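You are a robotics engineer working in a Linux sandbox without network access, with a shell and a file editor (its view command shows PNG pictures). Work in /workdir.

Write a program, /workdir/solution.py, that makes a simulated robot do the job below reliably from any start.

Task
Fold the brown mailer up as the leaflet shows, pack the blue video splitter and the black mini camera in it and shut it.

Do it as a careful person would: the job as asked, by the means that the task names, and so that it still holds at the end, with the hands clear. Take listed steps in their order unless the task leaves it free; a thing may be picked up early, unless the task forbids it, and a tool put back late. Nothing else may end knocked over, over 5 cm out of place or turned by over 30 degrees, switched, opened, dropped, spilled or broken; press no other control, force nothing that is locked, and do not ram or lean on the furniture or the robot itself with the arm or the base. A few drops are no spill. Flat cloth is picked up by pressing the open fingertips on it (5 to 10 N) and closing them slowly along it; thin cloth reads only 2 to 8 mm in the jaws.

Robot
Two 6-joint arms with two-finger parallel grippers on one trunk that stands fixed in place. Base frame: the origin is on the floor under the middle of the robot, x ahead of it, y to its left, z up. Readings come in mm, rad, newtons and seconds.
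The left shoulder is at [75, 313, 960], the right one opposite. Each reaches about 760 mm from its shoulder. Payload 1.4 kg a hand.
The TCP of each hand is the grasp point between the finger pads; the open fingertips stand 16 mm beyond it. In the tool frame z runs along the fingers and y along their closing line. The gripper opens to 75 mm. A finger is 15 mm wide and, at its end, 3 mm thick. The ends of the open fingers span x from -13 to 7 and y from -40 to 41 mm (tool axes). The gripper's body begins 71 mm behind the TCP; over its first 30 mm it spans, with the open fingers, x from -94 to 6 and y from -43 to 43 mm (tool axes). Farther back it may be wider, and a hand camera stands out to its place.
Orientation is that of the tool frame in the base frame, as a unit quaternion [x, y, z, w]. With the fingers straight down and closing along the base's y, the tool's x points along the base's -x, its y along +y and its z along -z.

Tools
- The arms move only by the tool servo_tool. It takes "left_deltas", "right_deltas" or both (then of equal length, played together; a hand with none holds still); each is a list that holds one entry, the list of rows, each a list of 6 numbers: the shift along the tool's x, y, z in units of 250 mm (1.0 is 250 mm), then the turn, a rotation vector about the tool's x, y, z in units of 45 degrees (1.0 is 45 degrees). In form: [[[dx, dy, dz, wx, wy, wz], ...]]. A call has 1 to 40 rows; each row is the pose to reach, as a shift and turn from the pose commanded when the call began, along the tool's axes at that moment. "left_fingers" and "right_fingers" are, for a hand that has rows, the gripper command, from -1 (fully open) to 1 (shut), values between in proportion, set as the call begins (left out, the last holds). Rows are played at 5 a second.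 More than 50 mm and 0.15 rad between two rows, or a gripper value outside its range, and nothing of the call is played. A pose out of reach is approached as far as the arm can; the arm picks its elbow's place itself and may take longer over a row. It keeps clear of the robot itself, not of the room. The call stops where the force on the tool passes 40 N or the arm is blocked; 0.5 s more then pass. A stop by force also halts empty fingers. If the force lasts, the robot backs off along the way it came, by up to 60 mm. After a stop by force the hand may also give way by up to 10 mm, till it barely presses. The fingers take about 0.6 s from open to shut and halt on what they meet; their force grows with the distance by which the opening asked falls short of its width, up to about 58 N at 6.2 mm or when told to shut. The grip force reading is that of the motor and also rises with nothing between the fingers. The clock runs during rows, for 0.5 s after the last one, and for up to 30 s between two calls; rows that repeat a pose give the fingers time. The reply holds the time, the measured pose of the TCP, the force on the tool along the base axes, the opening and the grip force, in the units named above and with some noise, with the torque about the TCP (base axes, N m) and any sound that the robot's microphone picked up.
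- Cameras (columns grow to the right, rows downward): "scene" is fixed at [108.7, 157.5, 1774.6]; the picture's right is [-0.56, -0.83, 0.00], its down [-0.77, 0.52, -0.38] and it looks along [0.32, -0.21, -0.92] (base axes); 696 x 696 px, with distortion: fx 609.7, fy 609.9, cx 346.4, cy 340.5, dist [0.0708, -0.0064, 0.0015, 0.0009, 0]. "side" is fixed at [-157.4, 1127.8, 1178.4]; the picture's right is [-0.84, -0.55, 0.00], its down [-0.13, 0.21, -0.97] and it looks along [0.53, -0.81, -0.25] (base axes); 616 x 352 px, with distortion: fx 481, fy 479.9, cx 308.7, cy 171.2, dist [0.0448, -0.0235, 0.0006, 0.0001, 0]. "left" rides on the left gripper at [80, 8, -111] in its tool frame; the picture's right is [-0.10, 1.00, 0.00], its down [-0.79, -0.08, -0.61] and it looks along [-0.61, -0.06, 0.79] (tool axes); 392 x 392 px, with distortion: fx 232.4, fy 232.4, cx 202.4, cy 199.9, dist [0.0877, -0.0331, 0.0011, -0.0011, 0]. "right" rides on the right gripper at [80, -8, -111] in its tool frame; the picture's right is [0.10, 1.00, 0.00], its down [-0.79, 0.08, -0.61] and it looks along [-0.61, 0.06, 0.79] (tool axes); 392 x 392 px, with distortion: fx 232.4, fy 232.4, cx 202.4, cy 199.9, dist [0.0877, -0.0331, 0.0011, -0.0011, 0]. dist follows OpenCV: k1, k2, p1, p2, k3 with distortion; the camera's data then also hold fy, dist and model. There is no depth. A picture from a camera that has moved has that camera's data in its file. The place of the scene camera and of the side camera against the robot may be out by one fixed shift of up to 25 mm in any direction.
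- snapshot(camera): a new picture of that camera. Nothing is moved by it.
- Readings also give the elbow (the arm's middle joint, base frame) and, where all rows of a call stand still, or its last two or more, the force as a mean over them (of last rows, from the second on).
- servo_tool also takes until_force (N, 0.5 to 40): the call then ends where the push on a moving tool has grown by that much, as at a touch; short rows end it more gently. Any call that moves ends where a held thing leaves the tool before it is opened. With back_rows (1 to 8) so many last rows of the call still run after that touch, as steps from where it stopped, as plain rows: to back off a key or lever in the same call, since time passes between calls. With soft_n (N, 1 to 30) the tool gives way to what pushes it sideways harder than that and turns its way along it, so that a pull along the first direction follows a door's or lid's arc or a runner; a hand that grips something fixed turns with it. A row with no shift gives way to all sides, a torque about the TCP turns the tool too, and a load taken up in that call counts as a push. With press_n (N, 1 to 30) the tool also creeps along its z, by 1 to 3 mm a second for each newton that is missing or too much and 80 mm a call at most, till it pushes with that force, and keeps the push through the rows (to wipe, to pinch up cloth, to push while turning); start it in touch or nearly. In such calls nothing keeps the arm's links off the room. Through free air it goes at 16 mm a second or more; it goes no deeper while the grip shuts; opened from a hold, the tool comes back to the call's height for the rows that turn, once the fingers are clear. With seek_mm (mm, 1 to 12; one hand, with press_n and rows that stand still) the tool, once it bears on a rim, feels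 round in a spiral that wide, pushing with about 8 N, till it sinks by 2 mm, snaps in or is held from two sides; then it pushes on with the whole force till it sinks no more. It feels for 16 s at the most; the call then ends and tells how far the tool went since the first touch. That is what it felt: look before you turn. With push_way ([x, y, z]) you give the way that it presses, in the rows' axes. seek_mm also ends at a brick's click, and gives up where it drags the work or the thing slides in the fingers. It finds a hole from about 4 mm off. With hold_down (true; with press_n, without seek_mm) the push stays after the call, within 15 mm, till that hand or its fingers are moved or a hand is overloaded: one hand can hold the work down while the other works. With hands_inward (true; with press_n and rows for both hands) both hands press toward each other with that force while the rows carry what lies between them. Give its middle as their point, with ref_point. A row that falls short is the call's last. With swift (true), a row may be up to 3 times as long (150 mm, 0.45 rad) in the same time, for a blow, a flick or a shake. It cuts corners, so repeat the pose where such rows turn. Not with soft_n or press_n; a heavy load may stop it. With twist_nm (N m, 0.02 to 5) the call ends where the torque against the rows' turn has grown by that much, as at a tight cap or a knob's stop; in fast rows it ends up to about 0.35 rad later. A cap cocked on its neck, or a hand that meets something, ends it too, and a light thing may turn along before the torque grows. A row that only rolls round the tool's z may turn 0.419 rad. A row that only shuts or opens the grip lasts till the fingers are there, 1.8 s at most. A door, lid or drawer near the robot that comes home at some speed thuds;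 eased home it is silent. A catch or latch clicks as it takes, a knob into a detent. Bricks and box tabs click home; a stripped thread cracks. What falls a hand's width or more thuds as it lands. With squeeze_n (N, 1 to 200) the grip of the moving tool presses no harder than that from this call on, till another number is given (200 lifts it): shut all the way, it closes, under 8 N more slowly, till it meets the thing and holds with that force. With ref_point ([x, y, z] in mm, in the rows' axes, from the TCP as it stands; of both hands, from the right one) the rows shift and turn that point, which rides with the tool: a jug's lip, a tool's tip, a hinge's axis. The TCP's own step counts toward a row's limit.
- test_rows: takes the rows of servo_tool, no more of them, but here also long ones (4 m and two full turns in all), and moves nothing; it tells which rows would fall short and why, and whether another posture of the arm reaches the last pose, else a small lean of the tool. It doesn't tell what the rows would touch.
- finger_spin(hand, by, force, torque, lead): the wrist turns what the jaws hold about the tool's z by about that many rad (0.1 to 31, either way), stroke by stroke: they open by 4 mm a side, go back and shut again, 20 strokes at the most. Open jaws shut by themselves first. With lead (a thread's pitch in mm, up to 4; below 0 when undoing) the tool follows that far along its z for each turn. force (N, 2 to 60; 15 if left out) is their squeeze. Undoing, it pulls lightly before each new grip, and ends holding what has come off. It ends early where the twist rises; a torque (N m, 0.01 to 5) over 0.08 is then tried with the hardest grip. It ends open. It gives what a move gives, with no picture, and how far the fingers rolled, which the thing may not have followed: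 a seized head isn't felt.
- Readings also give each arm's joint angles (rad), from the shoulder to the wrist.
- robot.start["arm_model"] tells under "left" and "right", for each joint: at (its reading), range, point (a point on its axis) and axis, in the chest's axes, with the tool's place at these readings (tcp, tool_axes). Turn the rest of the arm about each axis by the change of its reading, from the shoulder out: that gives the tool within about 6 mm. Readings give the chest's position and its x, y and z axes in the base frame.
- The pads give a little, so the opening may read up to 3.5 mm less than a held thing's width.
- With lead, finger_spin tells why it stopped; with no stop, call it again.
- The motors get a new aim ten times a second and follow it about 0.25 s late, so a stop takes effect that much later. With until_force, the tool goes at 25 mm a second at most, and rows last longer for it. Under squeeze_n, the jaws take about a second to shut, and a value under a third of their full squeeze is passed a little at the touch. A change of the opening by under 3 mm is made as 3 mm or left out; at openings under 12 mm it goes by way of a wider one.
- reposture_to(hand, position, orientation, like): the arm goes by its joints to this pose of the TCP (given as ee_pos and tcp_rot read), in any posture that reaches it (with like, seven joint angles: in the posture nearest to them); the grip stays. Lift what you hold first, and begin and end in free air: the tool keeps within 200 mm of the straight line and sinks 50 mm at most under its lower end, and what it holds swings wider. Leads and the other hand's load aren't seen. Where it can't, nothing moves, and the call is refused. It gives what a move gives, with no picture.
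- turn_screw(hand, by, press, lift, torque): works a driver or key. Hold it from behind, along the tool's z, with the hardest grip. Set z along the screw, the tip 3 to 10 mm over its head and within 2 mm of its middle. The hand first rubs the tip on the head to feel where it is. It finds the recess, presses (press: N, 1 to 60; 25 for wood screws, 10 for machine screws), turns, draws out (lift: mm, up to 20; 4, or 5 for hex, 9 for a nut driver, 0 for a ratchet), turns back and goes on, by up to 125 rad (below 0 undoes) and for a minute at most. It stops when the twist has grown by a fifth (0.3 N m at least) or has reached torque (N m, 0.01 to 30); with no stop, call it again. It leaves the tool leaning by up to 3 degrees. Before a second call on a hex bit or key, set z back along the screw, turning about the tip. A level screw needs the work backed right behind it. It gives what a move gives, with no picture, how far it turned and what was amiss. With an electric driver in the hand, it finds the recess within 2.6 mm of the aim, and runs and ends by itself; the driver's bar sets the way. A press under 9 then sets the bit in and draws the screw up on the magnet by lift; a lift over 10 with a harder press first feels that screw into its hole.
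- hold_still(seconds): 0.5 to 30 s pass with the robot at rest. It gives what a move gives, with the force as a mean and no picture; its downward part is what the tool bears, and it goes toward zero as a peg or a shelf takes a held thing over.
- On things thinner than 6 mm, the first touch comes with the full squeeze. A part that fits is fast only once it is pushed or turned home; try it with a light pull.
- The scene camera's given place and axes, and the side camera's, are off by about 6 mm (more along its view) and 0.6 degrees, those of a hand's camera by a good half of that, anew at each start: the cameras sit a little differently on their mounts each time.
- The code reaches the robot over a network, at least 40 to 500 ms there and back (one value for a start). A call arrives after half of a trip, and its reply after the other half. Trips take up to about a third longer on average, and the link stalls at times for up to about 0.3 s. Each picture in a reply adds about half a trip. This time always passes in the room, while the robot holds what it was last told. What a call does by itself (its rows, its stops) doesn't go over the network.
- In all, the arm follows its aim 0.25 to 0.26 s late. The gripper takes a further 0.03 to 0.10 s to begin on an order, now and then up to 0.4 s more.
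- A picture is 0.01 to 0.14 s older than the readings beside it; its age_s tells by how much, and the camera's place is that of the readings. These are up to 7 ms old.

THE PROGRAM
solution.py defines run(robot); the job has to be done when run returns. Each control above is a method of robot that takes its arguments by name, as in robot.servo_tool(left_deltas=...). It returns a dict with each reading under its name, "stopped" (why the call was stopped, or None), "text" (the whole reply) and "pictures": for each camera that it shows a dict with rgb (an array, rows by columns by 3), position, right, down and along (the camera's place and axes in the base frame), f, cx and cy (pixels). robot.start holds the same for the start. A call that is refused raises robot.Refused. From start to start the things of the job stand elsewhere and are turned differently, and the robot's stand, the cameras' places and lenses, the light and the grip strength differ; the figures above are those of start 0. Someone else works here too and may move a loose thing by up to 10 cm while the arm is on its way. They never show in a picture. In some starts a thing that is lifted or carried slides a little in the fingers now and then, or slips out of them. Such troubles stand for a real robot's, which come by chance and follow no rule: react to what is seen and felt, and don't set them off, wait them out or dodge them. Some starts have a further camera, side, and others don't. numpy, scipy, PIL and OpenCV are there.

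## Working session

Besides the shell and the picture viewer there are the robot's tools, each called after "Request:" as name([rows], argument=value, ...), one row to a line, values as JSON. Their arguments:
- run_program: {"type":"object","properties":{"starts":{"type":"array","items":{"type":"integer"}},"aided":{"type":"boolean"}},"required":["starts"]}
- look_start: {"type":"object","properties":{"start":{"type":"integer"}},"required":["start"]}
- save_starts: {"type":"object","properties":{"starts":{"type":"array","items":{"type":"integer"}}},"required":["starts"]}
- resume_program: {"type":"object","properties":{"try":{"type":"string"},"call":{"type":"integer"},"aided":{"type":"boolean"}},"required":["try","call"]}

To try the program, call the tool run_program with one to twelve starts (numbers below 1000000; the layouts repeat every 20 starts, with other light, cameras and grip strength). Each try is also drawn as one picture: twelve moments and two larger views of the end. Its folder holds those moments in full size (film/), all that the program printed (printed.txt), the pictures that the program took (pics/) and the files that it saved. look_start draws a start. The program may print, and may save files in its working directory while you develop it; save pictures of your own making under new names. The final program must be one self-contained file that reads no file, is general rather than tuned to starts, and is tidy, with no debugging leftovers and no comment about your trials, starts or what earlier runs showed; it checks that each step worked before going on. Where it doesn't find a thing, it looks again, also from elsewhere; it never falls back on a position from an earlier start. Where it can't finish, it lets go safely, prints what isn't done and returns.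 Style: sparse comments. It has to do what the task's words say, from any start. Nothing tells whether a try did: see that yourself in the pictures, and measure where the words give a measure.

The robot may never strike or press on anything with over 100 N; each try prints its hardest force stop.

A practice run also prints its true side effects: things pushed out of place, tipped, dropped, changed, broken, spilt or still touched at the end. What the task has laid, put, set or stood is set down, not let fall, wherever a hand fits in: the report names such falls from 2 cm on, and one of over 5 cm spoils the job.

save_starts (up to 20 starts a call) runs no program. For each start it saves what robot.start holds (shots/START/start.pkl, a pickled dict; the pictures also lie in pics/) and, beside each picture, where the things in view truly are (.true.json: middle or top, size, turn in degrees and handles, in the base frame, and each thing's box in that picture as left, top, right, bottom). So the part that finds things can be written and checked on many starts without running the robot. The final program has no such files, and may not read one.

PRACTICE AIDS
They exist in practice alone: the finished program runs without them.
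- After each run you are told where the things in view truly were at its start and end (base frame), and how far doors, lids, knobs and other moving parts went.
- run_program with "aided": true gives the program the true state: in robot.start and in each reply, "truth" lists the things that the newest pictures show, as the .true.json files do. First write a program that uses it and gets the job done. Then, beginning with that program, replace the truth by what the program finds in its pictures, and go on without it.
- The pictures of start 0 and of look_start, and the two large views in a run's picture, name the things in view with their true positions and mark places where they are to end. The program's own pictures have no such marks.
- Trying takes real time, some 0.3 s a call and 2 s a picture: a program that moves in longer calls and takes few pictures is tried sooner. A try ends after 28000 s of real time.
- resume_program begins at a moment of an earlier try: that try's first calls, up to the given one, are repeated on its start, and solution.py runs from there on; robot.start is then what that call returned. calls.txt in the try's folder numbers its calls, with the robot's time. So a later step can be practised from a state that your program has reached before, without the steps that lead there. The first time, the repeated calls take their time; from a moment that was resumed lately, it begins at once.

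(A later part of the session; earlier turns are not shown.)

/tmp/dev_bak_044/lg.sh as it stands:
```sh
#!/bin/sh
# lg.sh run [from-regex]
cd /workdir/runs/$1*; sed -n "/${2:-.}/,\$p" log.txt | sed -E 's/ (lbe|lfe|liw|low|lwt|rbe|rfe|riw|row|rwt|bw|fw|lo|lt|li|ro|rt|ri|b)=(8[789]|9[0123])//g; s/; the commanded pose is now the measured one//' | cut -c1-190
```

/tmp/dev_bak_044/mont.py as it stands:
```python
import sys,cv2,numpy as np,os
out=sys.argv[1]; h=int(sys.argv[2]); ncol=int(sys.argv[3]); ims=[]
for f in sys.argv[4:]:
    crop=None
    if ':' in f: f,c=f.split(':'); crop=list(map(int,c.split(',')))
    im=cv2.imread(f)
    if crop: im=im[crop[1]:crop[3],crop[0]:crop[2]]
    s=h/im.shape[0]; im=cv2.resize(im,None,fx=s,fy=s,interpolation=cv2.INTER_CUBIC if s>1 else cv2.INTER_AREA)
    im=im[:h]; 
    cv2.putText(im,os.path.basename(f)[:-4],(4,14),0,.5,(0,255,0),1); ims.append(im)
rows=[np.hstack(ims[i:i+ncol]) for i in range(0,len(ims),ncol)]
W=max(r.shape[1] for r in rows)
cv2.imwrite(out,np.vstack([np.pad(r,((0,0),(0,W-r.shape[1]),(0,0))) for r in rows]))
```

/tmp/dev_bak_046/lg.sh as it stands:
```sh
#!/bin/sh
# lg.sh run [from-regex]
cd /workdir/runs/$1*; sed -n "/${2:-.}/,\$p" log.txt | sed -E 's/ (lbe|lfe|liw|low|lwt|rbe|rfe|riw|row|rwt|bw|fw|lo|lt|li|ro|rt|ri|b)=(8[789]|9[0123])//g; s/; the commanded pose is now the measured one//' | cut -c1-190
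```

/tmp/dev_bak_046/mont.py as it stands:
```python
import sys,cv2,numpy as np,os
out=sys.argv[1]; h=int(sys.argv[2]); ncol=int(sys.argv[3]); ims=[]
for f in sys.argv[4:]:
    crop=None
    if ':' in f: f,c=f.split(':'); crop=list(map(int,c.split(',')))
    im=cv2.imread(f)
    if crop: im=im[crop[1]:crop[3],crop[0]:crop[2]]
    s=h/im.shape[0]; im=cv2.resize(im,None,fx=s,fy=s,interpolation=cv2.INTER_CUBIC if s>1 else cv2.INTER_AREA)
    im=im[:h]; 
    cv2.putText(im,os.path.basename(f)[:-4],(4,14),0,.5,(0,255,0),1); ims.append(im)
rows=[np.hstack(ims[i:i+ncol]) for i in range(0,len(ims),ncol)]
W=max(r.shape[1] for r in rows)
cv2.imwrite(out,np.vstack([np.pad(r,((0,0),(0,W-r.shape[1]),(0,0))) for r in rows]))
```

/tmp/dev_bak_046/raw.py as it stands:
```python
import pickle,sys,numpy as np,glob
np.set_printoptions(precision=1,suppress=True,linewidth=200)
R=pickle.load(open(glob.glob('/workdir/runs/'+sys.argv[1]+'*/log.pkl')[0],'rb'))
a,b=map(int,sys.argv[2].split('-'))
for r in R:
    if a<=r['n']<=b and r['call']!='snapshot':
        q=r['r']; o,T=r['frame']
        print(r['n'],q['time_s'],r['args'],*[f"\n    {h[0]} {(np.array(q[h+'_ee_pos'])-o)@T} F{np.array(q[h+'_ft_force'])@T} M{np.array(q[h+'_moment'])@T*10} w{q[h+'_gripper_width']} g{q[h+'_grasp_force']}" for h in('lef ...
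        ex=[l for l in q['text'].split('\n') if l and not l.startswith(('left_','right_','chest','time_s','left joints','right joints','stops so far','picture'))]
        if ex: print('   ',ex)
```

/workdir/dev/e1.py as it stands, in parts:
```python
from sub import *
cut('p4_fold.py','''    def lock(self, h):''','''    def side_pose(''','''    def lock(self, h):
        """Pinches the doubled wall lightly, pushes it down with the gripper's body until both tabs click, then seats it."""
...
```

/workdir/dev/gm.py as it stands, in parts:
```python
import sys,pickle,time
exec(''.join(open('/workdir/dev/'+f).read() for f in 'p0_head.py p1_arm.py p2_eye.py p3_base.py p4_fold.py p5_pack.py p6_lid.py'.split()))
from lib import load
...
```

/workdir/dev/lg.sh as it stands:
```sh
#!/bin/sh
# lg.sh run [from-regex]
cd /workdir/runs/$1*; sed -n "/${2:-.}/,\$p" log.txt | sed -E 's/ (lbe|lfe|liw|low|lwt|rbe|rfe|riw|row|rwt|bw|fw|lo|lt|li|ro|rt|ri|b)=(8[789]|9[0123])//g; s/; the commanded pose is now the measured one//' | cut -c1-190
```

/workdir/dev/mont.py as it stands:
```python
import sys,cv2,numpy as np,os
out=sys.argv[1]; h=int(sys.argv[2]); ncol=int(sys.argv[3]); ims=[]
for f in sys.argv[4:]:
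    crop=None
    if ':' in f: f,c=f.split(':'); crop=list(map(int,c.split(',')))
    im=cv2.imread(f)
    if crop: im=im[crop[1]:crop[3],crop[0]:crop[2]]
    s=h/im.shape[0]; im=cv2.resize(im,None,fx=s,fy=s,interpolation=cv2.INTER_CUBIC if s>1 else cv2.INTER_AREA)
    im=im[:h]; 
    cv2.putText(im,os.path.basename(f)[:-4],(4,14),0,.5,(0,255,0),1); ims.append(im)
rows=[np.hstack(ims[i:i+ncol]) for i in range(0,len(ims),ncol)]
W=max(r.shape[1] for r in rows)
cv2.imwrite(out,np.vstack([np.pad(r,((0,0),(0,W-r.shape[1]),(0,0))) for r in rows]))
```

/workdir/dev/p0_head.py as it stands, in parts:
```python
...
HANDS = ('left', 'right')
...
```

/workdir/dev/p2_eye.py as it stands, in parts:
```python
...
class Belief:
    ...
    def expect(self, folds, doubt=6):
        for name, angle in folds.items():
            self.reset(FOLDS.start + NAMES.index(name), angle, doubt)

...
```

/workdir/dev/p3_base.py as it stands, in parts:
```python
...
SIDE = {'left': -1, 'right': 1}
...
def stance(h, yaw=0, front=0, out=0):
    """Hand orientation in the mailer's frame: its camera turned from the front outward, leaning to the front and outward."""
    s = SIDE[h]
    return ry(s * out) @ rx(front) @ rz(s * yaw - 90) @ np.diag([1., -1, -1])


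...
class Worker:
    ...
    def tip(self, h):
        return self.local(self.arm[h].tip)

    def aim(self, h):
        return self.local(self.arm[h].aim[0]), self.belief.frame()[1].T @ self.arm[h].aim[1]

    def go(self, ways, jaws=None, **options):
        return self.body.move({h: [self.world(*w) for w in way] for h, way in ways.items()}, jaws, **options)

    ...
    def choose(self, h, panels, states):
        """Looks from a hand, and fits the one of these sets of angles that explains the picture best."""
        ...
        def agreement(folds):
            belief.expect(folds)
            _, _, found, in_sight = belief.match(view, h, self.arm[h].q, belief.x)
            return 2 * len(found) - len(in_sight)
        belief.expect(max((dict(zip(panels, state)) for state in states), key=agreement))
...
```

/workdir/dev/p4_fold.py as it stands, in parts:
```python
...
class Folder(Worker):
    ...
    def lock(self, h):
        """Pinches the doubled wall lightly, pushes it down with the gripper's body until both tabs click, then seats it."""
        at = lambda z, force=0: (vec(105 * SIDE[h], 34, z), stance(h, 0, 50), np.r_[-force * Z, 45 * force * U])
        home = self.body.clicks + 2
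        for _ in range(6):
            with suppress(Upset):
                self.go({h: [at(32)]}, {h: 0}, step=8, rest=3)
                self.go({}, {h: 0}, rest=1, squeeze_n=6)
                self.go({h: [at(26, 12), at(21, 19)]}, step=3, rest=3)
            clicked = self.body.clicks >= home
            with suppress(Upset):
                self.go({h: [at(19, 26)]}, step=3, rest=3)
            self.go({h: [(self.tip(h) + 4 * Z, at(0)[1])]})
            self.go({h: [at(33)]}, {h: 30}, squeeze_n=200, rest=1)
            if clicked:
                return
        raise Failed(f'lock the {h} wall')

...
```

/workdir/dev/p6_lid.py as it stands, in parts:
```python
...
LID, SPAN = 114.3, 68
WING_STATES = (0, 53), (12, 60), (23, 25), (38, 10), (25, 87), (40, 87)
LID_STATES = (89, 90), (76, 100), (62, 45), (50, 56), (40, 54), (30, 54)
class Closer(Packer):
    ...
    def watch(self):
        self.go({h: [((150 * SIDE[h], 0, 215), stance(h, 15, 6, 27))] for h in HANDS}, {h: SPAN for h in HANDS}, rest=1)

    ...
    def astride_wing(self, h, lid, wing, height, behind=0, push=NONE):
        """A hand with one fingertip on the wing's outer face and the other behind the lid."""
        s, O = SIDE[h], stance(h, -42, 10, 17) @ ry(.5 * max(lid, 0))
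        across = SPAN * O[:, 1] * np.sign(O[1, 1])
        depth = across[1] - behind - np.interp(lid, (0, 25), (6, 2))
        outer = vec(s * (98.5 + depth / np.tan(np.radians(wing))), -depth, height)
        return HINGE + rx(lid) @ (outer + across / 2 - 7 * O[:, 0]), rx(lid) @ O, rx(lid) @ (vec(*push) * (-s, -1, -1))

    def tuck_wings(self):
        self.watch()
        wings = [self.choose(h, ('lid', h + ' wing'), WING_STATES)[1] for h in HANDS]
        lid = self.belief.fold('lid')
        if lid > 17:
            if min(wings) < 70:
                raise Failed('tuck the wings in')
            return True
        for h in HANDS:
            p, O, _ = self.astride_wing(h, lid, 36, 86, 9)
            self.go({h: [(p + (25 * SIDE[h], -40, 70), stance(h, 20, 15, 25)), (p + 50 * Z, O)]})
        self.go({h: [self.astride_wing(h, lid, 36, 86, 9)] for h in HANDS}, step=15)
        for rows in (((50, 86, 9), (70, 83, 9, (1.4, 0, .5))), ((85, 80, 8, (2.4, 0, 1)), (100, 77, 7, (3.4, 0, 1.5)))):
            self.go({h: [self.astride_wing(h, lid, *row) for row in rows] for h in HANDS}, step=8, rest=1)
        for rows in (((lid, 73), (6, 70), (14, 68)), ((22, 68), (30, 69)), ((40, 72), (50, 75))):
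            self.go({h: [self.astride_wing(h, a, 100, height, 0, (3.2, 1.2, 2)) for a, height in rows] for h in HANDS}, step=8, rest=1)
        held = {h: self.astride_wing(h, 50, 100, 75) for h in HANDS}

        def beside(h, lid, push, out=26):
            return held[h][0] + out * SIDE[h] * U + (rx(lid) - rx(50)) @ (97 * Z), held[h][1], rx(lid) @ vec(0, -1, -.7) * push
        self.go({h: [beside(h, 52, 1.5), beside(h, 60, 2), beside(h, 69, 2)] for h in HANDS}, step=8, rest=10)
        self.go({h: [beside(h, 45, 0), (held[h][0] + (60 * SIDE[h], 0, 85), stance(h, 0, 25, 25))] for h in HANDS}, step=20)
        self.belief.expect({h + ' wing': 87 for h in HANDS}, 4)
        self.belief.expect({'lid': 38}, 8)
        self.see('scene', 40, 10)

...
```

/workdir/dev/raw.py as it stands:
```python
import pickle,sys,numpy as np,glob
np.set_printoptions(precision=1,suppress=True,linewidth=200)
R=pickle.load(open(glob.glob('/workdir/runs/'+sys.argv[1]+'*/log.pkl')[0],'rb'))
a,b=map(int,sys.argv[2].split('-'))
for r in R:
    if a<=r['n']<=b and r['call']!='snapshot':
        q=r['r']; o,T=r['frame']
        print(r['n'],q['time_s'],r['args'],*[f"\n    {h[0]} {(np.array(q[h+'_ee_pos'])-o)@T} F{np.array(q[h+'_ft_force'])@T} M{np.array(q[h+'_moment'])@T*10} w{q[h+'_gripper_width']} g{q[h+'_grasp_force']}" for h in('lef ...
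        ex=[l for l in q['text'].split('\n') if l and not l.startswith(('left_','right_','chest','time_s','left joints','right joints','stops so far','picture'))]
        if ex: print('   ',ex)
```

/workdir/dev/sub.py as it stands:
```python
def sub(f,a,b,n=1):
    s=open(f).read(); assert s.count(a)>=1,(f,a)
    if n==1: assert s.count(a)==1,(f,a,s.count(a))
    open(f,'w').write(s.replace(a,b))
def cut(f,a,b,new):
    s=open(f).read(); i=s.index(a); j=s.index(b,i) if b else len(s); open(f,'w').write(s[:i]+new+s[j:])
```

```bash
cd /workdir/dev; python3 - <<'E'
from sub import *
cut('p6_lid.py',"    def tuck_wings(self):","        held = {h: self.astride_wing(h, 50, 100, 75)",'''    def squeeze_wings(self, *rows):
        self.go({h: [self.astride_wing(h, *row) for row in rows] for h in HANDS}, step=8, rest=1)
        if any((self.tip(h) - self.aim(h)[0])[0] * SIDE[h] > 10 for h in HANDS):
            raise Upset

    def tuck_wings(self):
        self.watch()
        self.belief.expect({'back': 90}, .5)
        lid, wing = np.min([self.choose(h, ('lid', h + ' wing'), WING_STATES) for h in HANDS], 0)
        if lid > 17:
            return wing > 70
        lid = max(lid, -6)
        for h in HANDS:
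            p, O, _ = self.astride_wing(h, lid, 36, 86, 9)
            self.go({h: [(p + (25 * SIDE[h], -40, 70), stance(h, 20, 15, 25)), (p + 50 * Z, O)]})
        self.go({h: [self.astride_wing(h, lid, 36, 86, 9)] for h in HANDS}, step=15)
        self.squeeze_wings((lid, 50, 86, 9), (lid, 70, 83, 9, (1.4, 0, .5)))
        self.squeeze_wings((lid, 85, 80, 8, (2.4, 0, 1)), (lid, 100, 77, 7, (3.4, 0, 1.5)))
        for rows in (((lid, 73), (6, 70), (14, 68)), ((22, 68), (30, 69)), ((40, 72), (50, 75))):
            self.squeeze_wings(*((a, 100, height, 0, (3.2, 1.2, 2)) for a, height in rows))
''')
sub('p6_lid.py',"WING_STATES = (0, 53), (12, 60), (23, 25)","WING_STATES = (-3, 53), (-3, 40), (8, 50), (23, 25)")
sub('p3_base.py',"return 2 * len(found) - len(in_sight)","return 3 * len(found) - 2 * len(in_sight)")
E
cat sub.py; sed -n '/def squeeze_wings/,/def cage/p' p6_lid.py; for s in 343 346 344; do grep -E "^lock|TEXT|side_wall:2[0-9]|UPSET" ../runs/049_start$s/log.txt | sed -n '/^lock/,$p' | head -34 | cut -c1-210; echo; done
```

```text
def sub(f,a,b,n=1):
    s=open(f).read(); assert s.count(a)>=1,(f,a)
    if n==1: assert s.count(a)==1,(f,a,s.count(a))
    open(f,'w').write(s.replace(a,b))
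def cut(f,a,b,new):
    s=open(f).read(); i=s.index(a); j=s.index(b,i) if b else len(s); open(f,'w').write(s[:i]+new+s[j:])
    def squeeze_wings(self, *rows):
        self.go({h: [self.astride_wing(h, *row) for row in rows] for h in HANDS}, step=8, rest=1)
        if any((self.tip(h) - self.aim(h)[0])[0] * SIDE[h] > 10 for h in HANDS):
            raise Upset

    def tuck_wings(self):
        self.watch()
        self.belief.expect({'back': 90}, .5)
        lid, wing = np.min([self.choose(h, ('lid', h + ' wing'), WING_STATES) for h in HANDS], 0)
        if lid > 17:
            return wing > 70
        lid = max(lid, -6)
        for h in HANDS:
            p, O, _ = self.astride_wing(h, lid, 36, 86, 9)
            self.go({h: [(p + (25 * SIDE[h], -40, 70), stance(h, 20, 15, 25)), (p + 50 * Z, O)]})
        self.go({h: [self.astride_wing(h, lid, 36, 86, 9)] for h in HANDS}, step=15)
        self.squeeze_wings((lid, 50, 86, 9), (lid, 70, 83, 9, (1.4, 0, .5)))
        self.squeeze_wings((lid, 85, 80, 8, (2.4, 0, 1)), (lid, 100, 77, 7, (3.4, 0, 1.5)))
        for rows in (((lid, 73), (6, 70), (14, 68)), ((22, 68), (30, 69)), ((40, 72), (50, 75))):
            self.squeeze_wings(*((a, 100, height, 0, (3.2, 1.2, 2)) for a, height in rows))
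        held = {h: self.astride_wing(h, 50, 100, 75) for h in HANDS}

        def beside(h, lid, push, out=26):
            return held[h][0] + out * SIDE[h] * U + (rx(lid) - rx(50)) @ (97 * Z), held[h][1], rx(lid) @ vec(0, -1, -.7) * push
        self.go({h: [beside(h, 52, 1.5), beside(h, 60, 2), beside(h, 69, 2)] for h in HANDS}, step=8, rest=10)
        self.go({h: [beside(h, 45, 0), (held[h][0] + (60 * SIDE[h], 0, 85), stance(h, 0, 25, 25))] for h in HANDS}, step=20)
        self.belief.expect({h + ' wing': 87 for h in HANDS}, 4)
        self.belief.expect({'lid': 38}, 8)
        self.see('scene', 40, 10)

    def cage(self, jaws, *rows, rest=1):
lock:6 #168 273s L -103,32,30 e0,0,0 F-0,-1,-0 w8/50 lbe=90 lfe=90 liw=109 low=90 lwt=71 rbe=94 rfe=94 row=14 @411,61,-85
lock:11 #169 274s R 102,16,27 e-3,-3,-2 F1,-1,15 w2/50 lbe=90 lfe=90 liw=109 low=90 lwt=71 rbe=93 rfe=94 row=14 @410,62,-85
lock:11 #170 276s L -107,27,21 e-2,-7,2 F-2,-12,35 w8/50 lbe=90 lfe=90 liw=109 low=90 lwt=72 rbe=93 rfe=94 row=14 @410,62,-85
lock:12 #171 278s L -103,33,30 e4,5,4 F-0,1,-1 w8/50 lbe=90 lfe=90 liw=109 low=90 lwt=72 rbe=93 rfe=94 row=14 @410,62,-85
lock:13 #172 280s L -106,34,33 e-1,-0,0 F-0,-1,-3 w31/0 lbe=90 lfe=90 liw=108 low=90 lwt=71 rbe=93 rfe=94 row=14 @410,61,-84
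lock:6 #173 281s L -104,34,33 e1,-0,1 F-1,-2,2 w8/50 lbe=90 lfe=90 liw=109 low=90 lwt=71 rbe=93 rfe=94 row=14 @410,62,-85
lock:7 #174 282s L -104,34,33 e1,0,1 F-1,-2,3 w9/8 lbe=90 lfe=90 liw=109 low=90 lwt=71 rbe=93 rfe=94 row=14 @410,62,-85
   TEXT ['heard: click, click']
lock:8 #175 284s L -106,30,20 e-1,-4,-1 F-1,-3,25 w9/9 bw=88 lbe=90 lfe=90 liw=97 low=90 lwt=83 rbe=93 rfe=94 row=14 @410,62,-85
lock:11 #176 286s L -108,27,15 e-3,-7,-4 F1,-3,32 w9/8 bw=88 lbe=90 lfe=90 liw=94 low=90 lwt=86 rbe=93 rfe=94 row=14 @410,62,-85
lock:12 #177 288s L -103,34,25 e5,7,6 F3,5,-0 w9/9 bw=88 lbe=90 lfe=90 liw=93 low=90 lwt=88 rbe=93 rfe=94 row=14 @410,62,-84
lock:13 #178 289s L -106,33,33 e-1,-1,-0 F0,-0,-2 w30/0 lbe=90 lfe=90 liw=92 low=90 lwt=87 rbe=93 rfe=94 row=14 @410,62,-84
side_wall:23 #179 290s L -105,-9,51 e-0,-1,1 F1,3,-3 w30/0 lbe=90 lfe=90 liw=92 low=90 lwt=87 rbe=93 rfe=94 row=14 @410,62,-84
side_wall:20 #196 320s R 95,33,36 e-5,-1,-2 F0,-1,4 w60/0 bw=88 lbe=90 lfe=90 liw=93 low=90 lwt=87 rbe=91 rfe=92 riw=41 row=89 rwt=98 @410,63,-84
side_wall:21 #197 321s R 93,34,35 e-8,0,2 F-0,-1,3 w42/0 bw=88 lbe=90 lfe=90 liw=93 low=90 lwt=87 rbe=90 rfe=91 riw=46 row=89 rwt=98 @410,63,-84
lock:6 #198 322s R 101,37,37 e-4,3,5 F-2,1,3 w8/50 lbe=90 lfe=90 liw=93 low=90 lwt=87 rbe=90 rfe=90 riw=112 row=90 rwt=68 @411,65,-83
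lock:7 #199 323s R 100,37,37 e-5,3,5 F-1,-0,2 w9/8 lbe=90 lfe=90 liw=93 low=90 lwt=87 rbe=90 rfe=90 riw=112 row=90 rwt=68 @411,65,-83
   TEXT ['heard: click, click']
lock:8 #200 325s R 102,29,18 e-3,-5,-3 F-1,-1,20 w9/5 lbe=90 lfe=90 liw=93 low=90 lwt=87 rbe=90 rfe=90 riw=94 row=90 rwt=86 @411,65,-83
   TEXT ['stopped in row 5 (right hand): the arm was blocked; the commanded pose is now the measured one']
lock:11 #201 327s R 101,36,27 e0,0,0 F2,-2,6 w9/4 lbe=90 lfe=90 liw=93 low=90 lwt=87 rbe=90 rfe=90 riw=89 row=90 rwt=91 @414,65,-84 tilt 1
lock:12 #202 328s L -107,-13,49 e-2,-4,-1 F-2,3,6 w9/50 lbe=90 lfe=90 liw=93 low=90 lwt=87 rbe=90 rfe=90 riw=89 row=90 rwt=91 @412,66,-83 tilt 1
lock:12 #203 329s R 101,35,26 e0,-0,-4 F1,-1,0 w9/5 lbe=90 lfe=90 liw=93 low=90 lwt=87 rbe=90 rfe=90 riw=89 row=90 rwt=91 @412,65,-83
lock:13 #204 330s R 104,30,24 e-1,-4,-9 F-3,2,0 w29/0 lbe=90 lfe=90 liw=93 low=90 lwt=87 rbe=90 rfe=90 riw=89 row=90 rwt=90 @412,65,-83
side_wall:23 #205 331s R 109,-19,35 e4,-11,-15 F1,-0,-2 w29/0 fw=90 lbe=90 lfe=90 liw=93 low=90 lwt=87 rbe=90 rfe=90 riw=90 row=90 rwt=90 @411,65,-84

lock:6 #180 324s L -104,33,31 e0,0,0 F-0,-1,-1 w8/57 lbe=90 lfe=90 liw=104 low=90 lwt=76 rbe=90 rfe=93 row=15 @405,25,-90
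lock:11 #181 326s R 107,27,26 e-2,-3,-4 F-3,0,13 w2/56 lbe=90 lfe=90 liw=104 low=90 lwt=76 rbe=89 rfe=93 row=15 @404,25,-90
lock:11 #182 328s L -109,26,20 e-4,-8,1 F-2,-11,36 w8/57 lbe=90 lfe=90 liw=104 low=90 lwt=76 rbe=89 rfe=93 row=15 @405,25,-90
lock:12 #183 330s L -104,32,31 e5,6,7 F3,6,-1 w8/57 lbe=90 lfe=90 liw=104 low=90 lwt=76 rbe=89 rfe=93 row=15 @404,25,-90
lock:13 #184 331s L -107,33,32 e-2,-1,-1 F0,-0,-3 w29/0 lbe=90 lfe=90 liw=103 low=90 lwt=77 rbe=89 rfe=93 row=15 @404,25,-89
lock:6 #185 333s L -105,33,32 e-0,-1,-0 F-0,-0,1 w9/58 lbe=90 lfe=90 liw=103 low=90 lwt=77 rbe=89 rfe=93 row=15 @404,25,-90
lock:7 #186 334s L -105,33,32 e-0,-1,-0 F-1,-1,0 w9/9 lbe=90 lfe=90 liw=103 low=90 lwt=77 rbe=89 rfe=93 row=15 @404,25,-90
   TEXT ['heard: click, click']
lock:8 #187 336s L -108,28,17 e-3,-6,-4 F0,-4,26 w9/5 lbe=90 lfe=90 liw=90 low=90 lwt=91 rbe=89 rfe=93 row=15 @404,25,-90
lock:11 #188 338s L -110,25,13 e-5,-9,-6 F-0,-2,31 w9/5 lbe=90 lfe=90 liw=90 low=90 lwt=91 rbe=89 rfe=93 row=15 @404,25,-90
lock:12 #189 340s L -105,33,26 e5,8,9 F2,3,1 w9/5 lbe=90 lfe=90 liw=90 low=90 lwt=91 rbe=89 rfe=93 row=15 @404,26,-89
lock:13 #190 341s L -107,34,33 e-2,0,0 F-1,-1,-2 w30/0 lbe=90 lfe=90 liw=89 low=90 lwt=90 rbe=89 rfe=93 row=15 @404,26,-89
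side_wall:23 #191 342s L -105,-9,50 e-0,-1,-0 F-1,-1,-1 w30/0 lbe=90 lfe=90 liw=89 low=90 lwt=90 rbe=89 rfe=93 row=15 @404,26,-89
side_wall:20 #208 375s R 93,34,36 e-7,-0,-2 F1,-2,3 w60/1 bw=89 lbe=90 lfe=90 liw=90 low=90 lwt=90 rbe=90 rfe=91 riw=38 row=89 rwt=98 @403,27,-89
side_wall:21 #209 376s R 91,37,37 e-10,3,4 F-1,-0,3 w42/0 bw=89 lbe=90 lfe=90 liw=90 low=90 lwt=90 rbe=90 rfe=91 riw=42 row=89 rwt=98 @403,27,-89
lock:6 #210 378s R 101,39,37 e-4,5,5 F-1,1,3 w8/57 lbe=90 lfe=90 liw=90 low=90 lwt=90 rbe=90 rfe=90 riw=111 row=90 rwt=69 @404,29,-89
lock:7 #211 379s R 101,39,37 e-4,5,5 F0,-1,4 w9/10 lbe=90 lfe=90 liw=90 low=90 lwt=90 rbe=90 rfe=90 riw=111 row=90 rwt=69 @404,29,-89
   TEXT ['heard: click, click']
lock:8 #212 381s R 103,30,20 e-2,-4,-1 F-1,-0,20 w9/6 lbe=90 lfe=90 liw=90 low=90 lwt=90 rbe=90 rfe=90 riw=96 row=90 rwt=84 @404,29,-89
lock:11 #213 383s R 104,28,14 e-1,-6,-5 F-2,1,26 w9/6 lbe=90 lfe=90 liw=90 low=90 lwt=90 rbe=90 rfe=90 riw=90 row=90 rwt=90 @404,29,-89
lock:12 #214 385s R 100,36,26 e-5,8,8 F1,3,2 w9/6 lbe=90 lfe=90 liw=90 low=90 lwt=90 rbe=90 rfe=90 riw=90 row=90 rwt=90 @404,29,-89
lock:13 #215 386s R 102,37,33 e-3,3,0 F0,-1,-2 w30/0 lbe=90 lfe=90 liw=90 low=90 lwt=90 rbe=90 rfe=90 riw=90 row=90 rwt=90 @404,29,-89
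side_wall:23 #216 388s R 106,-9,50 e1,-1,-0 F-2,2,-3 w30/0 lbe=90 lfe=90 liw=90 low=90 lwt=90 rbe=90 rfe=90 riw=90 row=90 rwt=90 @404,29,-89

lock:6 #190 366s L -103,31,32 e2,-3,-0 F1,-0,3 w8/56 lbe=90 lfe=90 liw=112 low=90 lwt=69 rbe=89 rfe=93 row=14 @396,62,-90
lock:7 #191 367s L -103,31,32 e2,-3,-0 F1,1,3 w9/10 lbe=90 lfe=90 liw=111 low=90 lwt=69 rbe=89 rfe=93 row=14 @396,62,-90
   TEXT ['heard: click, click']
lock:8 #192 369s L -105,27,18 e-0,-7,-3 F-1,-2,26 w9/6 lbe=90 lfe=90 liw=90 low=90 lwt=90 rbe=89 rfe=93 row=14 @396,62,-90
lock:11 #193 371s L -108,23,14 e-3,-11,-5 F-1,-6,34 w9/6 lbe=90 lfe=90 liw=90 low=90 lwt=90 rbe=89 rfe=93 row=14 @396,62,-90
lock:12 #194 373s L -103,29,25 e5,6,7 F1,3,-2 w10/6 lbe=90 lfe=90 liw=90 low=90 lwt=90 rbe=90 rfe=93 row=14 @395,62,-89
lock:13 #195 374s L -103,33,35 e2,-1,2 F0,-2,-3 w30/0 lbe=90 lfe=90 liw=90 low=90 lwt=89 rbe=90 rfe=93 row=14 @395,62,-89
side_wall:23 #196 376s L -104,-11,51 e1,-3,1 F-1,-0,-1 w30/0 lbe=90 lfe=90 liw=90 low=90 lwt=89 rbe=90 rfe=93 row=14 @395,62,-89
side_wall:20 #213 410s R 96,32,35 e-4,-2,-3 F-1,-0,3 w60/0 bw=87 lbe=90 lfe=90 liw=91 low=90 lwt=89 rbe=90 rfe=91 riw=39 row=89 rwt=98 @395,63,-89
side_wall:21 #214 412s R 92,33,34 e-9,-1,1 F-1,0,2 w42/1 bw=87 lbe=90 lfe=90 liw=91 low=90 lwt=89 rbe=89 rfe=89 riw=44 row=89 rwt=98 @395,63,-89
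lock:6 #215 413s R 103,35,35 e-2,1,3 F-0,-1,2 w9/56 lbe=90 lfe=90 liw=91 low=90 lwt=89 rbe=90 rfe=90 riw=108 row=90 rwt=72 @396,64,-89
lock:7 #216 414s R 103,35,35 e-2,1,3 F-0,1,3 w9/9 lbe=90 lfe=90 liw=91 low=90 lwt=89 rbe=90 rfe=90 riw=108 row=90 rwt=73 @396,64,-89
   TEXT ['heard: click, click']
lock:8 #217 417s R 105,30,19 e-0,-4,-2 F1,-2,23 w9/6 lbe=90 lfe=90 liw=91 low=90 lwt=89 rbe=90 rfe=90 riw=90 row=90 rwt=90 @396,64,-89
lock:11 #218 419s R 108,26,13 e3,-8,-6 F0,-1,27 w9/5 lbe=90 lfe=90 liw=91 low=90 lwt=89 rbe=90 rfe=90 riw=90 row=90 rwt=90 @396,64,-89
lock:12 #219 421s R 101,33,25 e-7,6,8 F-3,4,0 w10/5 lbe=90 lfe=90 liw=91 low=90 lwt=89 rbe=90 rfe=90 riw=90 row=90 rwt=90 @396,64,-89
lock:13 #220 422s R 106,34,33 e1,-0,0 F1,-2,-3 w30/0 lbe=90 lfe=90 liw=91 low=90 lwt=89 rbe=90 rfe=90 riw=89 row=90 rwt=90 @396,64,-89
side_wall:23 #221 424s R 105,-9,51 e-0,-1,1 F-1,0,-3 w30/0 lbe=90 lfe=90 liw=91 low=90 lwt=89 rbe=90 rfe=90 riw=89 row=90 rwt=90 @396,64,-89
```

```bash
cd /workdir/dev; sh lg.sh 049_start343 "side_wall:19" | head -12 | cut -c1-230; python3 raw.py 049_start343 166-169 | cut -c1-900; python3 raw.py 049_start343 200-205 | cut -c1-700; sh lg.sh 049_start343 "side_wall:23 #205" | head -14 | cut -c1-230
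```

```text
side_wall:19 #165 269s L -108,34,94 e3,0,0 F1,2,1 w60/0 liw=10 lwt=51 rfe=94 row=14 @409,63,-84
side_wall:20 #166 271s L -98,28,31 e2,-6,-7 F0,-1,3 w60/0 liw=66 lwt=79 rfe=94 row=14 @409,63,-84
side_wall:21 #167 272s L -98,30,29 e3,-4,-4 F-1,-1,1 w42/0 liw=72 lwt=80 rfe=94 row=14 @409,63,-84
   TEXT ['stopped in row 3 (right hand): the force on the tool passed its limit at 40 N (the readings are from after the stop); the commanded pose is now the me']
lock:6 #168 273s L -103,32,30 e0,0,0 F-0,-1,-0 w8/50 liw=109 lwt=71 rbe=94 rfe=94 row=14 @411,61,-85
lock:11 #169 274s R 102,16,27 e-3,-3,-2 F1,-1,15 w2/50 liw=109 lwt=71 rfe=94 row=14 @410,62,-85
lock:11 #170 276s L -107,27,21 e-2,-7,2 F-2,-12,35 w8/50 liw=109 lwt=72 rfe=94 row=14 @410,62,-85
lock:12 #171 278s L -103,33,30 e4,5,4 F-0,1,-1 w8/50 liw=109 lwt=72 rfe=94 row=14 @410,62,-85
lock:13 #172 280s L -106,34,33 e-1,-0,0 F-0,-1,-3 w31/0 liw=108 lwt=71 rfe=94 row=14 @410,61,-84
lock:6 #173 281s L -104,34,33 e1,-0,1 F-1,-2,2 w8/50 liw=109 lwt=71 rfe=94 row=14 @410,62,-85
lock:7 #174 282s L -104,34,33 e1,0,1 F-1,-2,3 w9/8 liw=109 lwt=71 rfe=94 row=14 @410,62,-85
   TEXT ['heard: click, click']
166 270.9 {} 
    l [-112.6   14.8   38.2] F[ 0.1 -0.9  3.3] M[-0.4 -0.4 -0.4] w59.8 g0.4 
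    r [82.4  4.6 45.8] F[-0.1 -1.2 11.7] M[ 4.   0.6 -0.1] w2.1 g49.6
167 271.9 {'left_fingers': -0.1200000000000001} 
    l [-112.2   16.9   35.7] F[-0.8 -0.9  1.4] M[-0.1 -0.8 -0.4] w41.9 g0.3 
    r [82.4  4.6 45.8] F[ 0.4 -1.1 11.3] M[3.2 1.4 0.2] w2.1 g50.2
168 272.9 {'left_fingers': 1.0} 
    l [-116.8   18.5   36.4] F[-0.2 -1.1 -0.3] M[ 1.8 -1.  -0.8] w8.5 g49.8 
    r [82.8  9.9 51.5] F[0.4 0.1 1.4] M[0.4 0.4 0.1] w2.1 g49.9
    ['stopped in row 3 (right hand): the force on the tool passed its limit at 40 N (the readings are from after the stop); the commanded pose is now the measured one']
169 274.0 {} 
    l [-116.9   18.6   36.4] F[ 0.3  0.2 -1.2] M[ 1.8 -0.6  0.3] w8.5 g49.6 
    r [81.7  5.  46.1] F[ 1.1 -0.8 14.8] M[2.5 1.3 0.2] w2.1 g49.9
200 325.2 {} 
    l [-120.1  -25.7   58.2] F[0.9 2.6 6.9] M[0.6 0.4 0.8] w8.7 g49.9 
    r [82.5 17.  37.9] F[-0.9 -1.1 20.5] M[-7.  -1.  -0.3] w9.4 g4.8
    ['heard: click, click']
201 327.3 {} 
    l [-120.3  -21.3   60.5] F[-1.1  0.8 -0.9] M[ 0.2 -0.2  0.6] w8.7 g50.2 
    r [80.7 23.2 45.9] F[ 2.  -1.7  5.9] M[-3.7 -0.3 -0.1] w9.4 g4.4
    ['stopped in row 5 (right hand): the arm was blocked; the commanded pose is now the measured one']
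202 328.3 {} 
    l [-120.7  -25.4   58.3] F[-1.5  2.7  6.5] M[ 1.7 -0.3  1. ] w8.7 g49.6 
    r [80.  22.6 45.7] F[ 1.5 -1.1  4.8] M[-4.4 -0.2 -0.2] w9.4 g4.6
203 329.0 {} 
    l [-120.6  -25.5   58.3] F[-0.9  2.7  7. ] M[-1.  -0.7  1.1] w8.7 g49.6 
    r [80.5 23.3 46.1] F[ 0.9 -1.1  0.5] M[ 1.2  0.1 -0.2] w9.4 g5.2
204 330.0 {'squeeze_n': 200, 'right_fingers': 0.19999999999999996} 
    l [-120.5  -25.6   58.3] F[-1.2  2.8  6.3] M[-0.7 -0.2  1.1] w8.7 g50.3 
    r [84.1 18.5 43.6] F[-2.6  2.   0.5] M[-1.7 -0.6 -0.3] w29.4 g0.1
205 331.2 {} 
    l [-120.3  -25.7   58.2] F[-1.7  3.2  7.6] M[-0.8 -0.4  0.2] w8.7 g50.6 
    r [ 90.  -28.6  55. ] F[ 0.6 -0.  -1.5] M[-0.2 -0.1  0. ] w29.4 g0.0
side_wall:23 #205 331s R 109,-19,35 e4,-11,-15 F1,-0,-2 w29/0 @411,65,-84
side_walls:6 #206 332s L -106,-10,50 e-1,-2,0 F-3,-3,1 w9/50 @409,64,-85
side_walls:7 #207 333s L -103,-9,51 e2,-1,1 F0,-0,0 w30/0 liw=94 lwt=86 @409,61,-85
side_walls:8 #208 334s L -103,-30,115 e2,-2,0 F-1,0,-2 w30/0 | R 106,-33,104 e1,-5,-11 F0,1,-1 w29/0 liw=94 lwt=86 @409,61,-85
route:11 #209 337s L -159,-153,244 e-1,-0,-1 F-1,-2,-2 w75/0 l=0 liw=94 lwt=86 @409,61,-85
park:6 #210 339s L -432,-185,243 e-1,-0,-2 F1,-1,-1 w75/0 l=0 liw=94 lwt=86 @409,61,-85
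route:11 #211 341s R 240,-175,246 e-0,2,1 F-1,0,-2 w75/0 l=0 @409,61,-85
park:6 #212 343s R 511,-243,243 e4,2,-2 F-1,-1,-1 w75/0 liw=94 lwt=86 @409,61,-85
== splitter call 212 wall 801
  SPOT scene the video splitter boxed None 0.90 0.87 0.86 true [('595,-206,750', -154.0, 0)] local None
  SPOT scene the video splitter  588,-222,27 0.88 0.87 0.86 true [('595,-206,750', -154.0, 0)] local 284,159,0
  GRIP cost,az,pitch,roll,jaws 40,207,10,-12,64
unpark:1 #215 346s R 241,-177,240 e1,1,-5 F1,-2,-1 w75/0 l=0 @409,61,-85
route:11 #216 348s R 280,138,62 e2,-4,-10 F1,-5,-1 w64/0 l=0 @409,61,-85
```

```bash
cd /workdir/dev; python3 - <<'E'
from sub import *
sub('p4_fold.py','''                self.go({h: [at(32)]}, {h: 0}, step=8, rest=3)
                self.go({}, {h: 0}, rest=1, squeeze_n=6)
''','''                self.go({h: [at(32)]}, {h: 0}, step=8, rest=3)
            with suppress(Upset):
                self.go({}, {h: 0}, rest=1, squeeze_n=6)
''')
E
sh lg.sh 049_start345 "== front" | head -64 | cut -c1-200; ls ../runs/049_start345 | grep fit | tr '\n' ' '
```

```text
== front call 104 wall 386
front_wall:4 #105 198s L -61,-115,80 e1,-0,0 F1,-0,0 w40/0 bw=46 fw=14 l=-1 @426,58,-89
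  see left OK 176 285 pose 424.2,49.7,-89.7 moved 4.1,-2.8,0.7 f=15 b=53
  see left OK 181 285 pose 424.8,49.4,-89.7 moved 0.5,-0.2,-0.0 f=14 b=53
  MEASURE left front 14 true 14 lead 23.8
lift:7 #108 201s L -63,-118,8 e-1,-2,-1 F0,0,2 w40/0 bw=46 fw=12 l=-1 @426,58,-89
lift:8 #109 205s L -66,-61,53 e-4,-5,-5 F-2,-8,2 w40/2 bw=46 fw=65 l=-1 @428,59,-90
lift:10 #110 207s L -65,-99,73 e1,-1,0 F-1,1,-2 w40/0 bw=46 fw=31 l=-1 @428,59,-90
  see left BAD 161 296 pose 424.8,49.4,-89.7 moved 0.0,0.0,0.0 f=30 b=53
  see left BAD 160 293 pose 424.8,49.4,-89.7 moved 0.0,0.0,0.0 f=33 b=53
  see scene OK 291 472 pose 423.0,54.6,-90.5 moved -1.7,5.2,-0.8 f=33 b=47
  see scene OK 288 471 pose 422.7,54.7,-90.6 moved -0.3,0.1,-0.0 f=33 b=46
  see scene OK 288 468 pose 422.9,54.6,-90.5 moved 0.2,-0.0,0.0 f=30 b=46
  MEASURE scene front 30 true 31 lead 8.7
  MEASURE left front 30 true 31 lead 8.7
front_wall:14 #116 222s L -57,-4,22 e5,-0,15 F-1,-4,17 w0/44 bw=46 fw=161 l=-1 lfe=-77 rfe=-77 @429,59,-90
front_wall:15 #117 224s L -71,-85,106 e1,0,1 F1,-1,-1 w0/44 bw=46 fw=94 l=-1 lfe=-42 rfe=-42 @429,59,-90
  see left OK 173 272 pose 427.1,52.5,-90.2 moved 4.2,-2.2,0.3 f=94 b=47
  see left OK 172 272 pose 427.4,52.2,-90.2 moved 0.3,-0.2,0.1 f=95 b=47
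  MEASURE left front 95 true 94 lead 7.9
== fears call 119 wall 451
pinch_fron:3 #120 229s L -72,-56,81 e-0,-0,-2 F0,-1,1 w50/0 bw=46 fw=94 l=-1 lfe=-42 rfe=-42 @429,59,-90
  see left BAD 148 268 pose 427.4,52.2,-90.2 moved 0.0,0.0,0.0 f=95 b=47
  see scene BAD 183 485 pose 427.4,52.2,-90.2 moved 0.0,0.0,0.0 f=95 b=47
  UPSET ('left',)
back_off:6 #124 234s L -72,-56,81 e1,0,0 F-0,0,-0 w58/0 bw=45 fw=94 l=-1 lfe=-42 rfe=-42 @429,59,-90
back_off:7 #125 235s L -86,-56,108 e-1,0,-1 F0,-0,-2 w58/0 bw=45 fw=94 l=-1 lfe=-42 rfe=-42 @429,59,-90
back_off:8 #126 236s L -86,-55,140 e-1,1,0 F-0,1,-1 w58/0 bw=45 fw=94 l=-1 lfe=-42 rfe=-42 @429,59,-90
pinch_fron:3 #127 238s L -72,-57,82 e-0,-1,-1 F0,1,1 w50/0 bw=45 fw=94 l=-1 lfe=-42 rfe=-42 @429,59,-90
  see left BAD 145 244 pose 427.4,52.2,-90.2 moved 0.0,0.0,0.0 f=95 b=47
  see scene BAD 177 404 pose 427.4,52.2,-90.2 moved 0.0,0.0,0.0 f=95 b=47
  UPSET ('left',)
back_off:6 #131 243s L -73,-57,82 e-1,-0,-0 F0,1,1 w58/0 bw=45 fw=94 l=-1 lfe=-42 rfe=-42 @429,59,-90
back_off:7 #132 244s L -84,-56,110 e0,1,1 F1,1,-2 w58/0 bw=45 fw=94 l=-1 lfe=-42 rfe=-42 @429,59,-90
back_off:8 #133 246s L -85,-56,140 e-0,0,0 F-0,-0,-1 w58/0 bw=45 fw=94 l=-1 lfe=-42 rfe=-42 @429,59,-90
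pinch_fron:3 #134 248s L -72,-57,82 e0,-1,-1 F-1,1,1 w50/0 bw=45 fw=94 l=-1 lfe=-42 rfe=-42 @429,59,-90
  see left OK 145 225 pose 423.8,51.9,-91.1 moved -3.6,-0.3,-0.9 f=95 b=46
pinch_fron:5 #137 251s L -72,-57,39 e0,-1,-2 F0,0,1 w50/0 bw=45 fw=94 l=-1 lfe=-42 rfe=-42 @429,59,-90
pinch_fron:6 #138 253s L -72,-59,39 e0,-3,-2 F-2,-1,2 w2/58 bw=45 l=-1 lfe=-42 rfe=-42 @429,59,-90
pinch_fron:7 #139 254s L -72,-60,38 e-0,-4,-3 F-0,1,10 w2/58 bw=45 l=-1 lfe=-42 rfe=-42 @429,59,-90
rise:1 #140 256s R 52,29,112 e1,-1,2 F3,-4,-0 w31/0 bw=45 l=-1 lfe=-42 rfe=-42 @428,58,-90
front_ear:4 #141 260s R 144,-101,79 e1,-0,-1 F-0,-1,2 w0/44 bw=45 lfe=-42 rfe=-42 @428,58,-90
  see right OK 293 337 pose 422.2,51.7,-91.4 moved -1.6,-0.3,-0.3 f=91 b=46
front_ear:7 #144 266s R 76,-49,45 e10,2,1 F1,7,2 w0/44 bw=45 lfe=-42 rfe=172 @424,56,-92
front_ear:8 #145 268s R 127,-32,110 e0,-1,-0 F0,-0,-1 w0/44 bw=45 lfe=-42 rfe=94 @424,56,-92
  see right OK 385 423 pose 421.5,51.2,-92.9 moved -0.7,-0.5,-1.5 f=91 b=46
  see right OK 384 423 pose 421.5,51.1,-92.9 moved 0.0,-0.1,-0.0 f=91 b=46
  MEASURE right right front ear 93 true 94 lead 9.5
pinch_fron:3 #148 275s R 73,-60,82 e1,-1,-2 F1,0,1 w50/0 bw=45 lfe=-42 rfe=94 @424,56,-92
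  see right OK 220 238 pose 418.8,51.1,-92.5 moved -2.8,0.0,0.4 f=91 b=46
pinch_fron:5 #151 278s R 73,-60,40 e1,-2,-1 F2,-1,2 w50/0 bw=45 lfe=-42 rfe=94 @424,56,-92
pinch_fron:6 #152 280s R 73,-59,40 e1,-1,-1 F0,-0,3 w3/58 bw=45 lfe=-42 rfe=94 @424,56,-92
pinch_fron:7 #153 281s R 74,-61,38 e2,-2,-3 F1,-1,10 w3/58 bw=45 lfe=-42 rfe=94 @424,56,-92
leave_fron:2 #154 282s L -71,-58,39 e1,-5,-2 F-1,1,5 w2/58 bw=45 lfe=-42 rfe=94 @424,56,-92
leave_fron:3 #155 284s L -71,-58,39 e0,-5,-2 F0,1,0 w45/0 bw=45 lfe=-42 rfe=94 @424,56,-92
leave_fron:4 #156 286s L -69,-54,112 e2,-1,1 F-0,-1,-2 w45/0 bw=45 lfe=-42 rfe=94 @424,56,-92
front_ear:4 #157 289s L -144,-101,78 e-1,-0,-2 F-0,-0,1 w0/41 bw=45 lfe=-42 rfe=94 @424,56,-92
  see left OK 317 363 pose 417.3,50.8,-92.7 moved -1.5,-0.4,-0.2 f=91 b=46
front_ear:7 #160 296s L -77,-49,45 e-11,2,1 F-4,5,1 w0/40 bw=45 lfe=172 rfe=94 @420,58,-90
front_ear:8 #161 298s L -128,-31,111 e-1,-0,1 F1,0,-1 w0/41 bw=45 lfe=94 rfe=94 @420,58,-90
  see left OK 365 513 pose 415.8,50.6,-90.7 moved -1.5,-0.1,2.0 f=90 b=46
  see left OK 363 513 pose 415.8,50.6,-90.6 moved -0.0,-0.1,0.0 f=90 b=46
  MEASURE left left front ear 93 true 94 lead 15.3
== hold call 163 wall 635
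fit003_scene.png fit007_left.png fit012_right.png fit041_right.png fit048_right.png fit052_right.png fit056_left.png fit063_left.png fit067_left.png fit070_left.png fit076_right.png fit099_right.png fit104_left.png fit107_left.png fit112_left.png fit113_scene.png fit114_scene.png fit119_left.png fit122_left.png fit123_scene.png fit129_left.png fit130_scene.png fit136_left.png fit143_right.png fit147_right.png fit150_right.png fit159_left.png fit163_left.png fit166_left.png fit174_right.png fit188_scene.png fit191_left.png fit196_left.png fit216_right.png fit221_right.png fit252_right.png fit272_left.png fit284_left.png fit290_right.png fit301_left.png fit303_right.png fit306_right.png fit319_left.png fit322_left.png fit324_right.png fit335_scene.png fit338_left.png fit340_right.png fit343_right.png fit349_left.png fit364_right.png fit369_scene.png 
```

```bash
cd /workdir/dev; R=../runs/049_start345; python3 mont.py /tmp/a.png 520 3 $R/fit107_left.png $R/fit112_left.png $R/fit114_scene.png:60,250,460,650 $R/fit119_left.png $R/fit123_scene.png:60,250,460,650 $R/fit143_right.png; grep -c "lfe=-" ../runs/04[4-9]*/log.txt | grep -v ":0"; grep -h "front_wall:14" ../runs/049*/log.txt | cut -c1-170
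```

```text
../runs/044_start312/log.txt:18
../runs/044_start313/log.txt:18
../runs/044_start315/log.txt:18
../runs/044_start316/log.txt:18
../runs/044_start317/log.txt:18
../runs/044_start318/log.txt:18
../runs/044_start319/log.txt:18
../runs/044_start320/log.txt:18
../runs/044_start322/log.txt:18
../runs/044_start328/log.txt:18
../runs/044_start331/log.txt:18
../runs/049_start334/log.txt:18
../runs/049_start335/log.txt:18
../runs/049_start337/log.txt:18
../runs/049_start338/log.txt:18
../runs/049_start339/log.txt:18
../runs/049_start340/log.txt:18
../runs/049_start341/log.txt:18
../runs/049_start342/log.txt:18
../runs/049_start343/log.txt:18
../runs/049_start344/log.txt:18
../runs/049_start345/log.txt:26
../runs/049_start346/log.txt:18
front_wall:14 #111 200s L -59,-3,22 e3,1,15 F-1,-3,18 w0/42 bw=45 fw=161 l=-1 lbe=89 lfe=-78 rbe=90 rfe=-78 @424,94,-92
front_wall:14 #96 178s L -58,-9,20 e4,-5,13 F-2,-3,17 w0/45 bw=46 fw=161 l=-1 lbe=89 lfe=-77 rbe=89 rfe=-77 @434,55,-93
front_wall:14 #134 227s L -58,-4,21 e4,-0,14 F-1,-3,17 w0/40 bw=45 fw=161 l=-1 lbe=90 lfe=-77 rbe=92 rfe=-77 @428,58,-91
front_wall:14 #111 190s L -55,-4,22 e7,0,15 F-2,-4,17 w0/46 bw=45 fw=161 l=-1 lbe=89 lfe=-77 rbe=92 rfe=-77 @435,21,-90
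front_wall:14 #111 205s L -58,-4,22 e4,0,15 F-2,-4,16 w0/39 bw=45 fw=161 l=-1 lbe=94 lfe=-78 rbe=92 rfe=-78 @431,57,-90
front_wall:14 #126 231s L -60,-7,21 e2,-3,14 F-1,-3,17 w0/45 bw=45 fw=161 l=-1 lbe=90 lfe=-77 rbe=90 rfe=-77 @430,96,-93
front_wall:14 #96 181s L -56,-6,22 e6,-2,15 F-1,-3,17 w0/39 bw=45 fw=161 l=-1 lbe=89 lfe=-77 rbe=90 rfe=-77 @433,19,-90
front_wall:14 #123 224s L -58,-2,23 e4,2,16 F-1,-3,19 w0/41 bw=45 fw=161 l=-1 lbe=89 lfe=-78 rbe=93 rfe=-78 @425,97,-87
front_wall:14 #96 157s L -56,-8,23 e6,-4,16 F-1,-4,18 w0/38 bw=45 fw=161 l=-1 lbe=89 lfe=-78 rbe=92 rfe=-78 @424,60,-90
front_wall:14 #118 229s L -59,-9,22 e3,-5,15 F-2,-3,21 w0/42 bw=45 fw=161 l=-1 lbe=90 lfe=-78 rbe=92 rfe=-78 @419,57,-90
front_wall:14 #116 222s L -57,-4,22 e5,-0,15 F-1,-4,17 w0/44 bw=46 fw=161 l=-1 lbe=90 lfe=-77 rbe=90 rfe=-77 @429,59,-90
front_wall:14 #111 200s L -57,-5,22 e5,-1,15 F-1,-4,17 w0/43 bw=45 fw=161 l=-1 lbe=89 lfe=-77 rbe=90 rfe=-77 @421,19,-92
```

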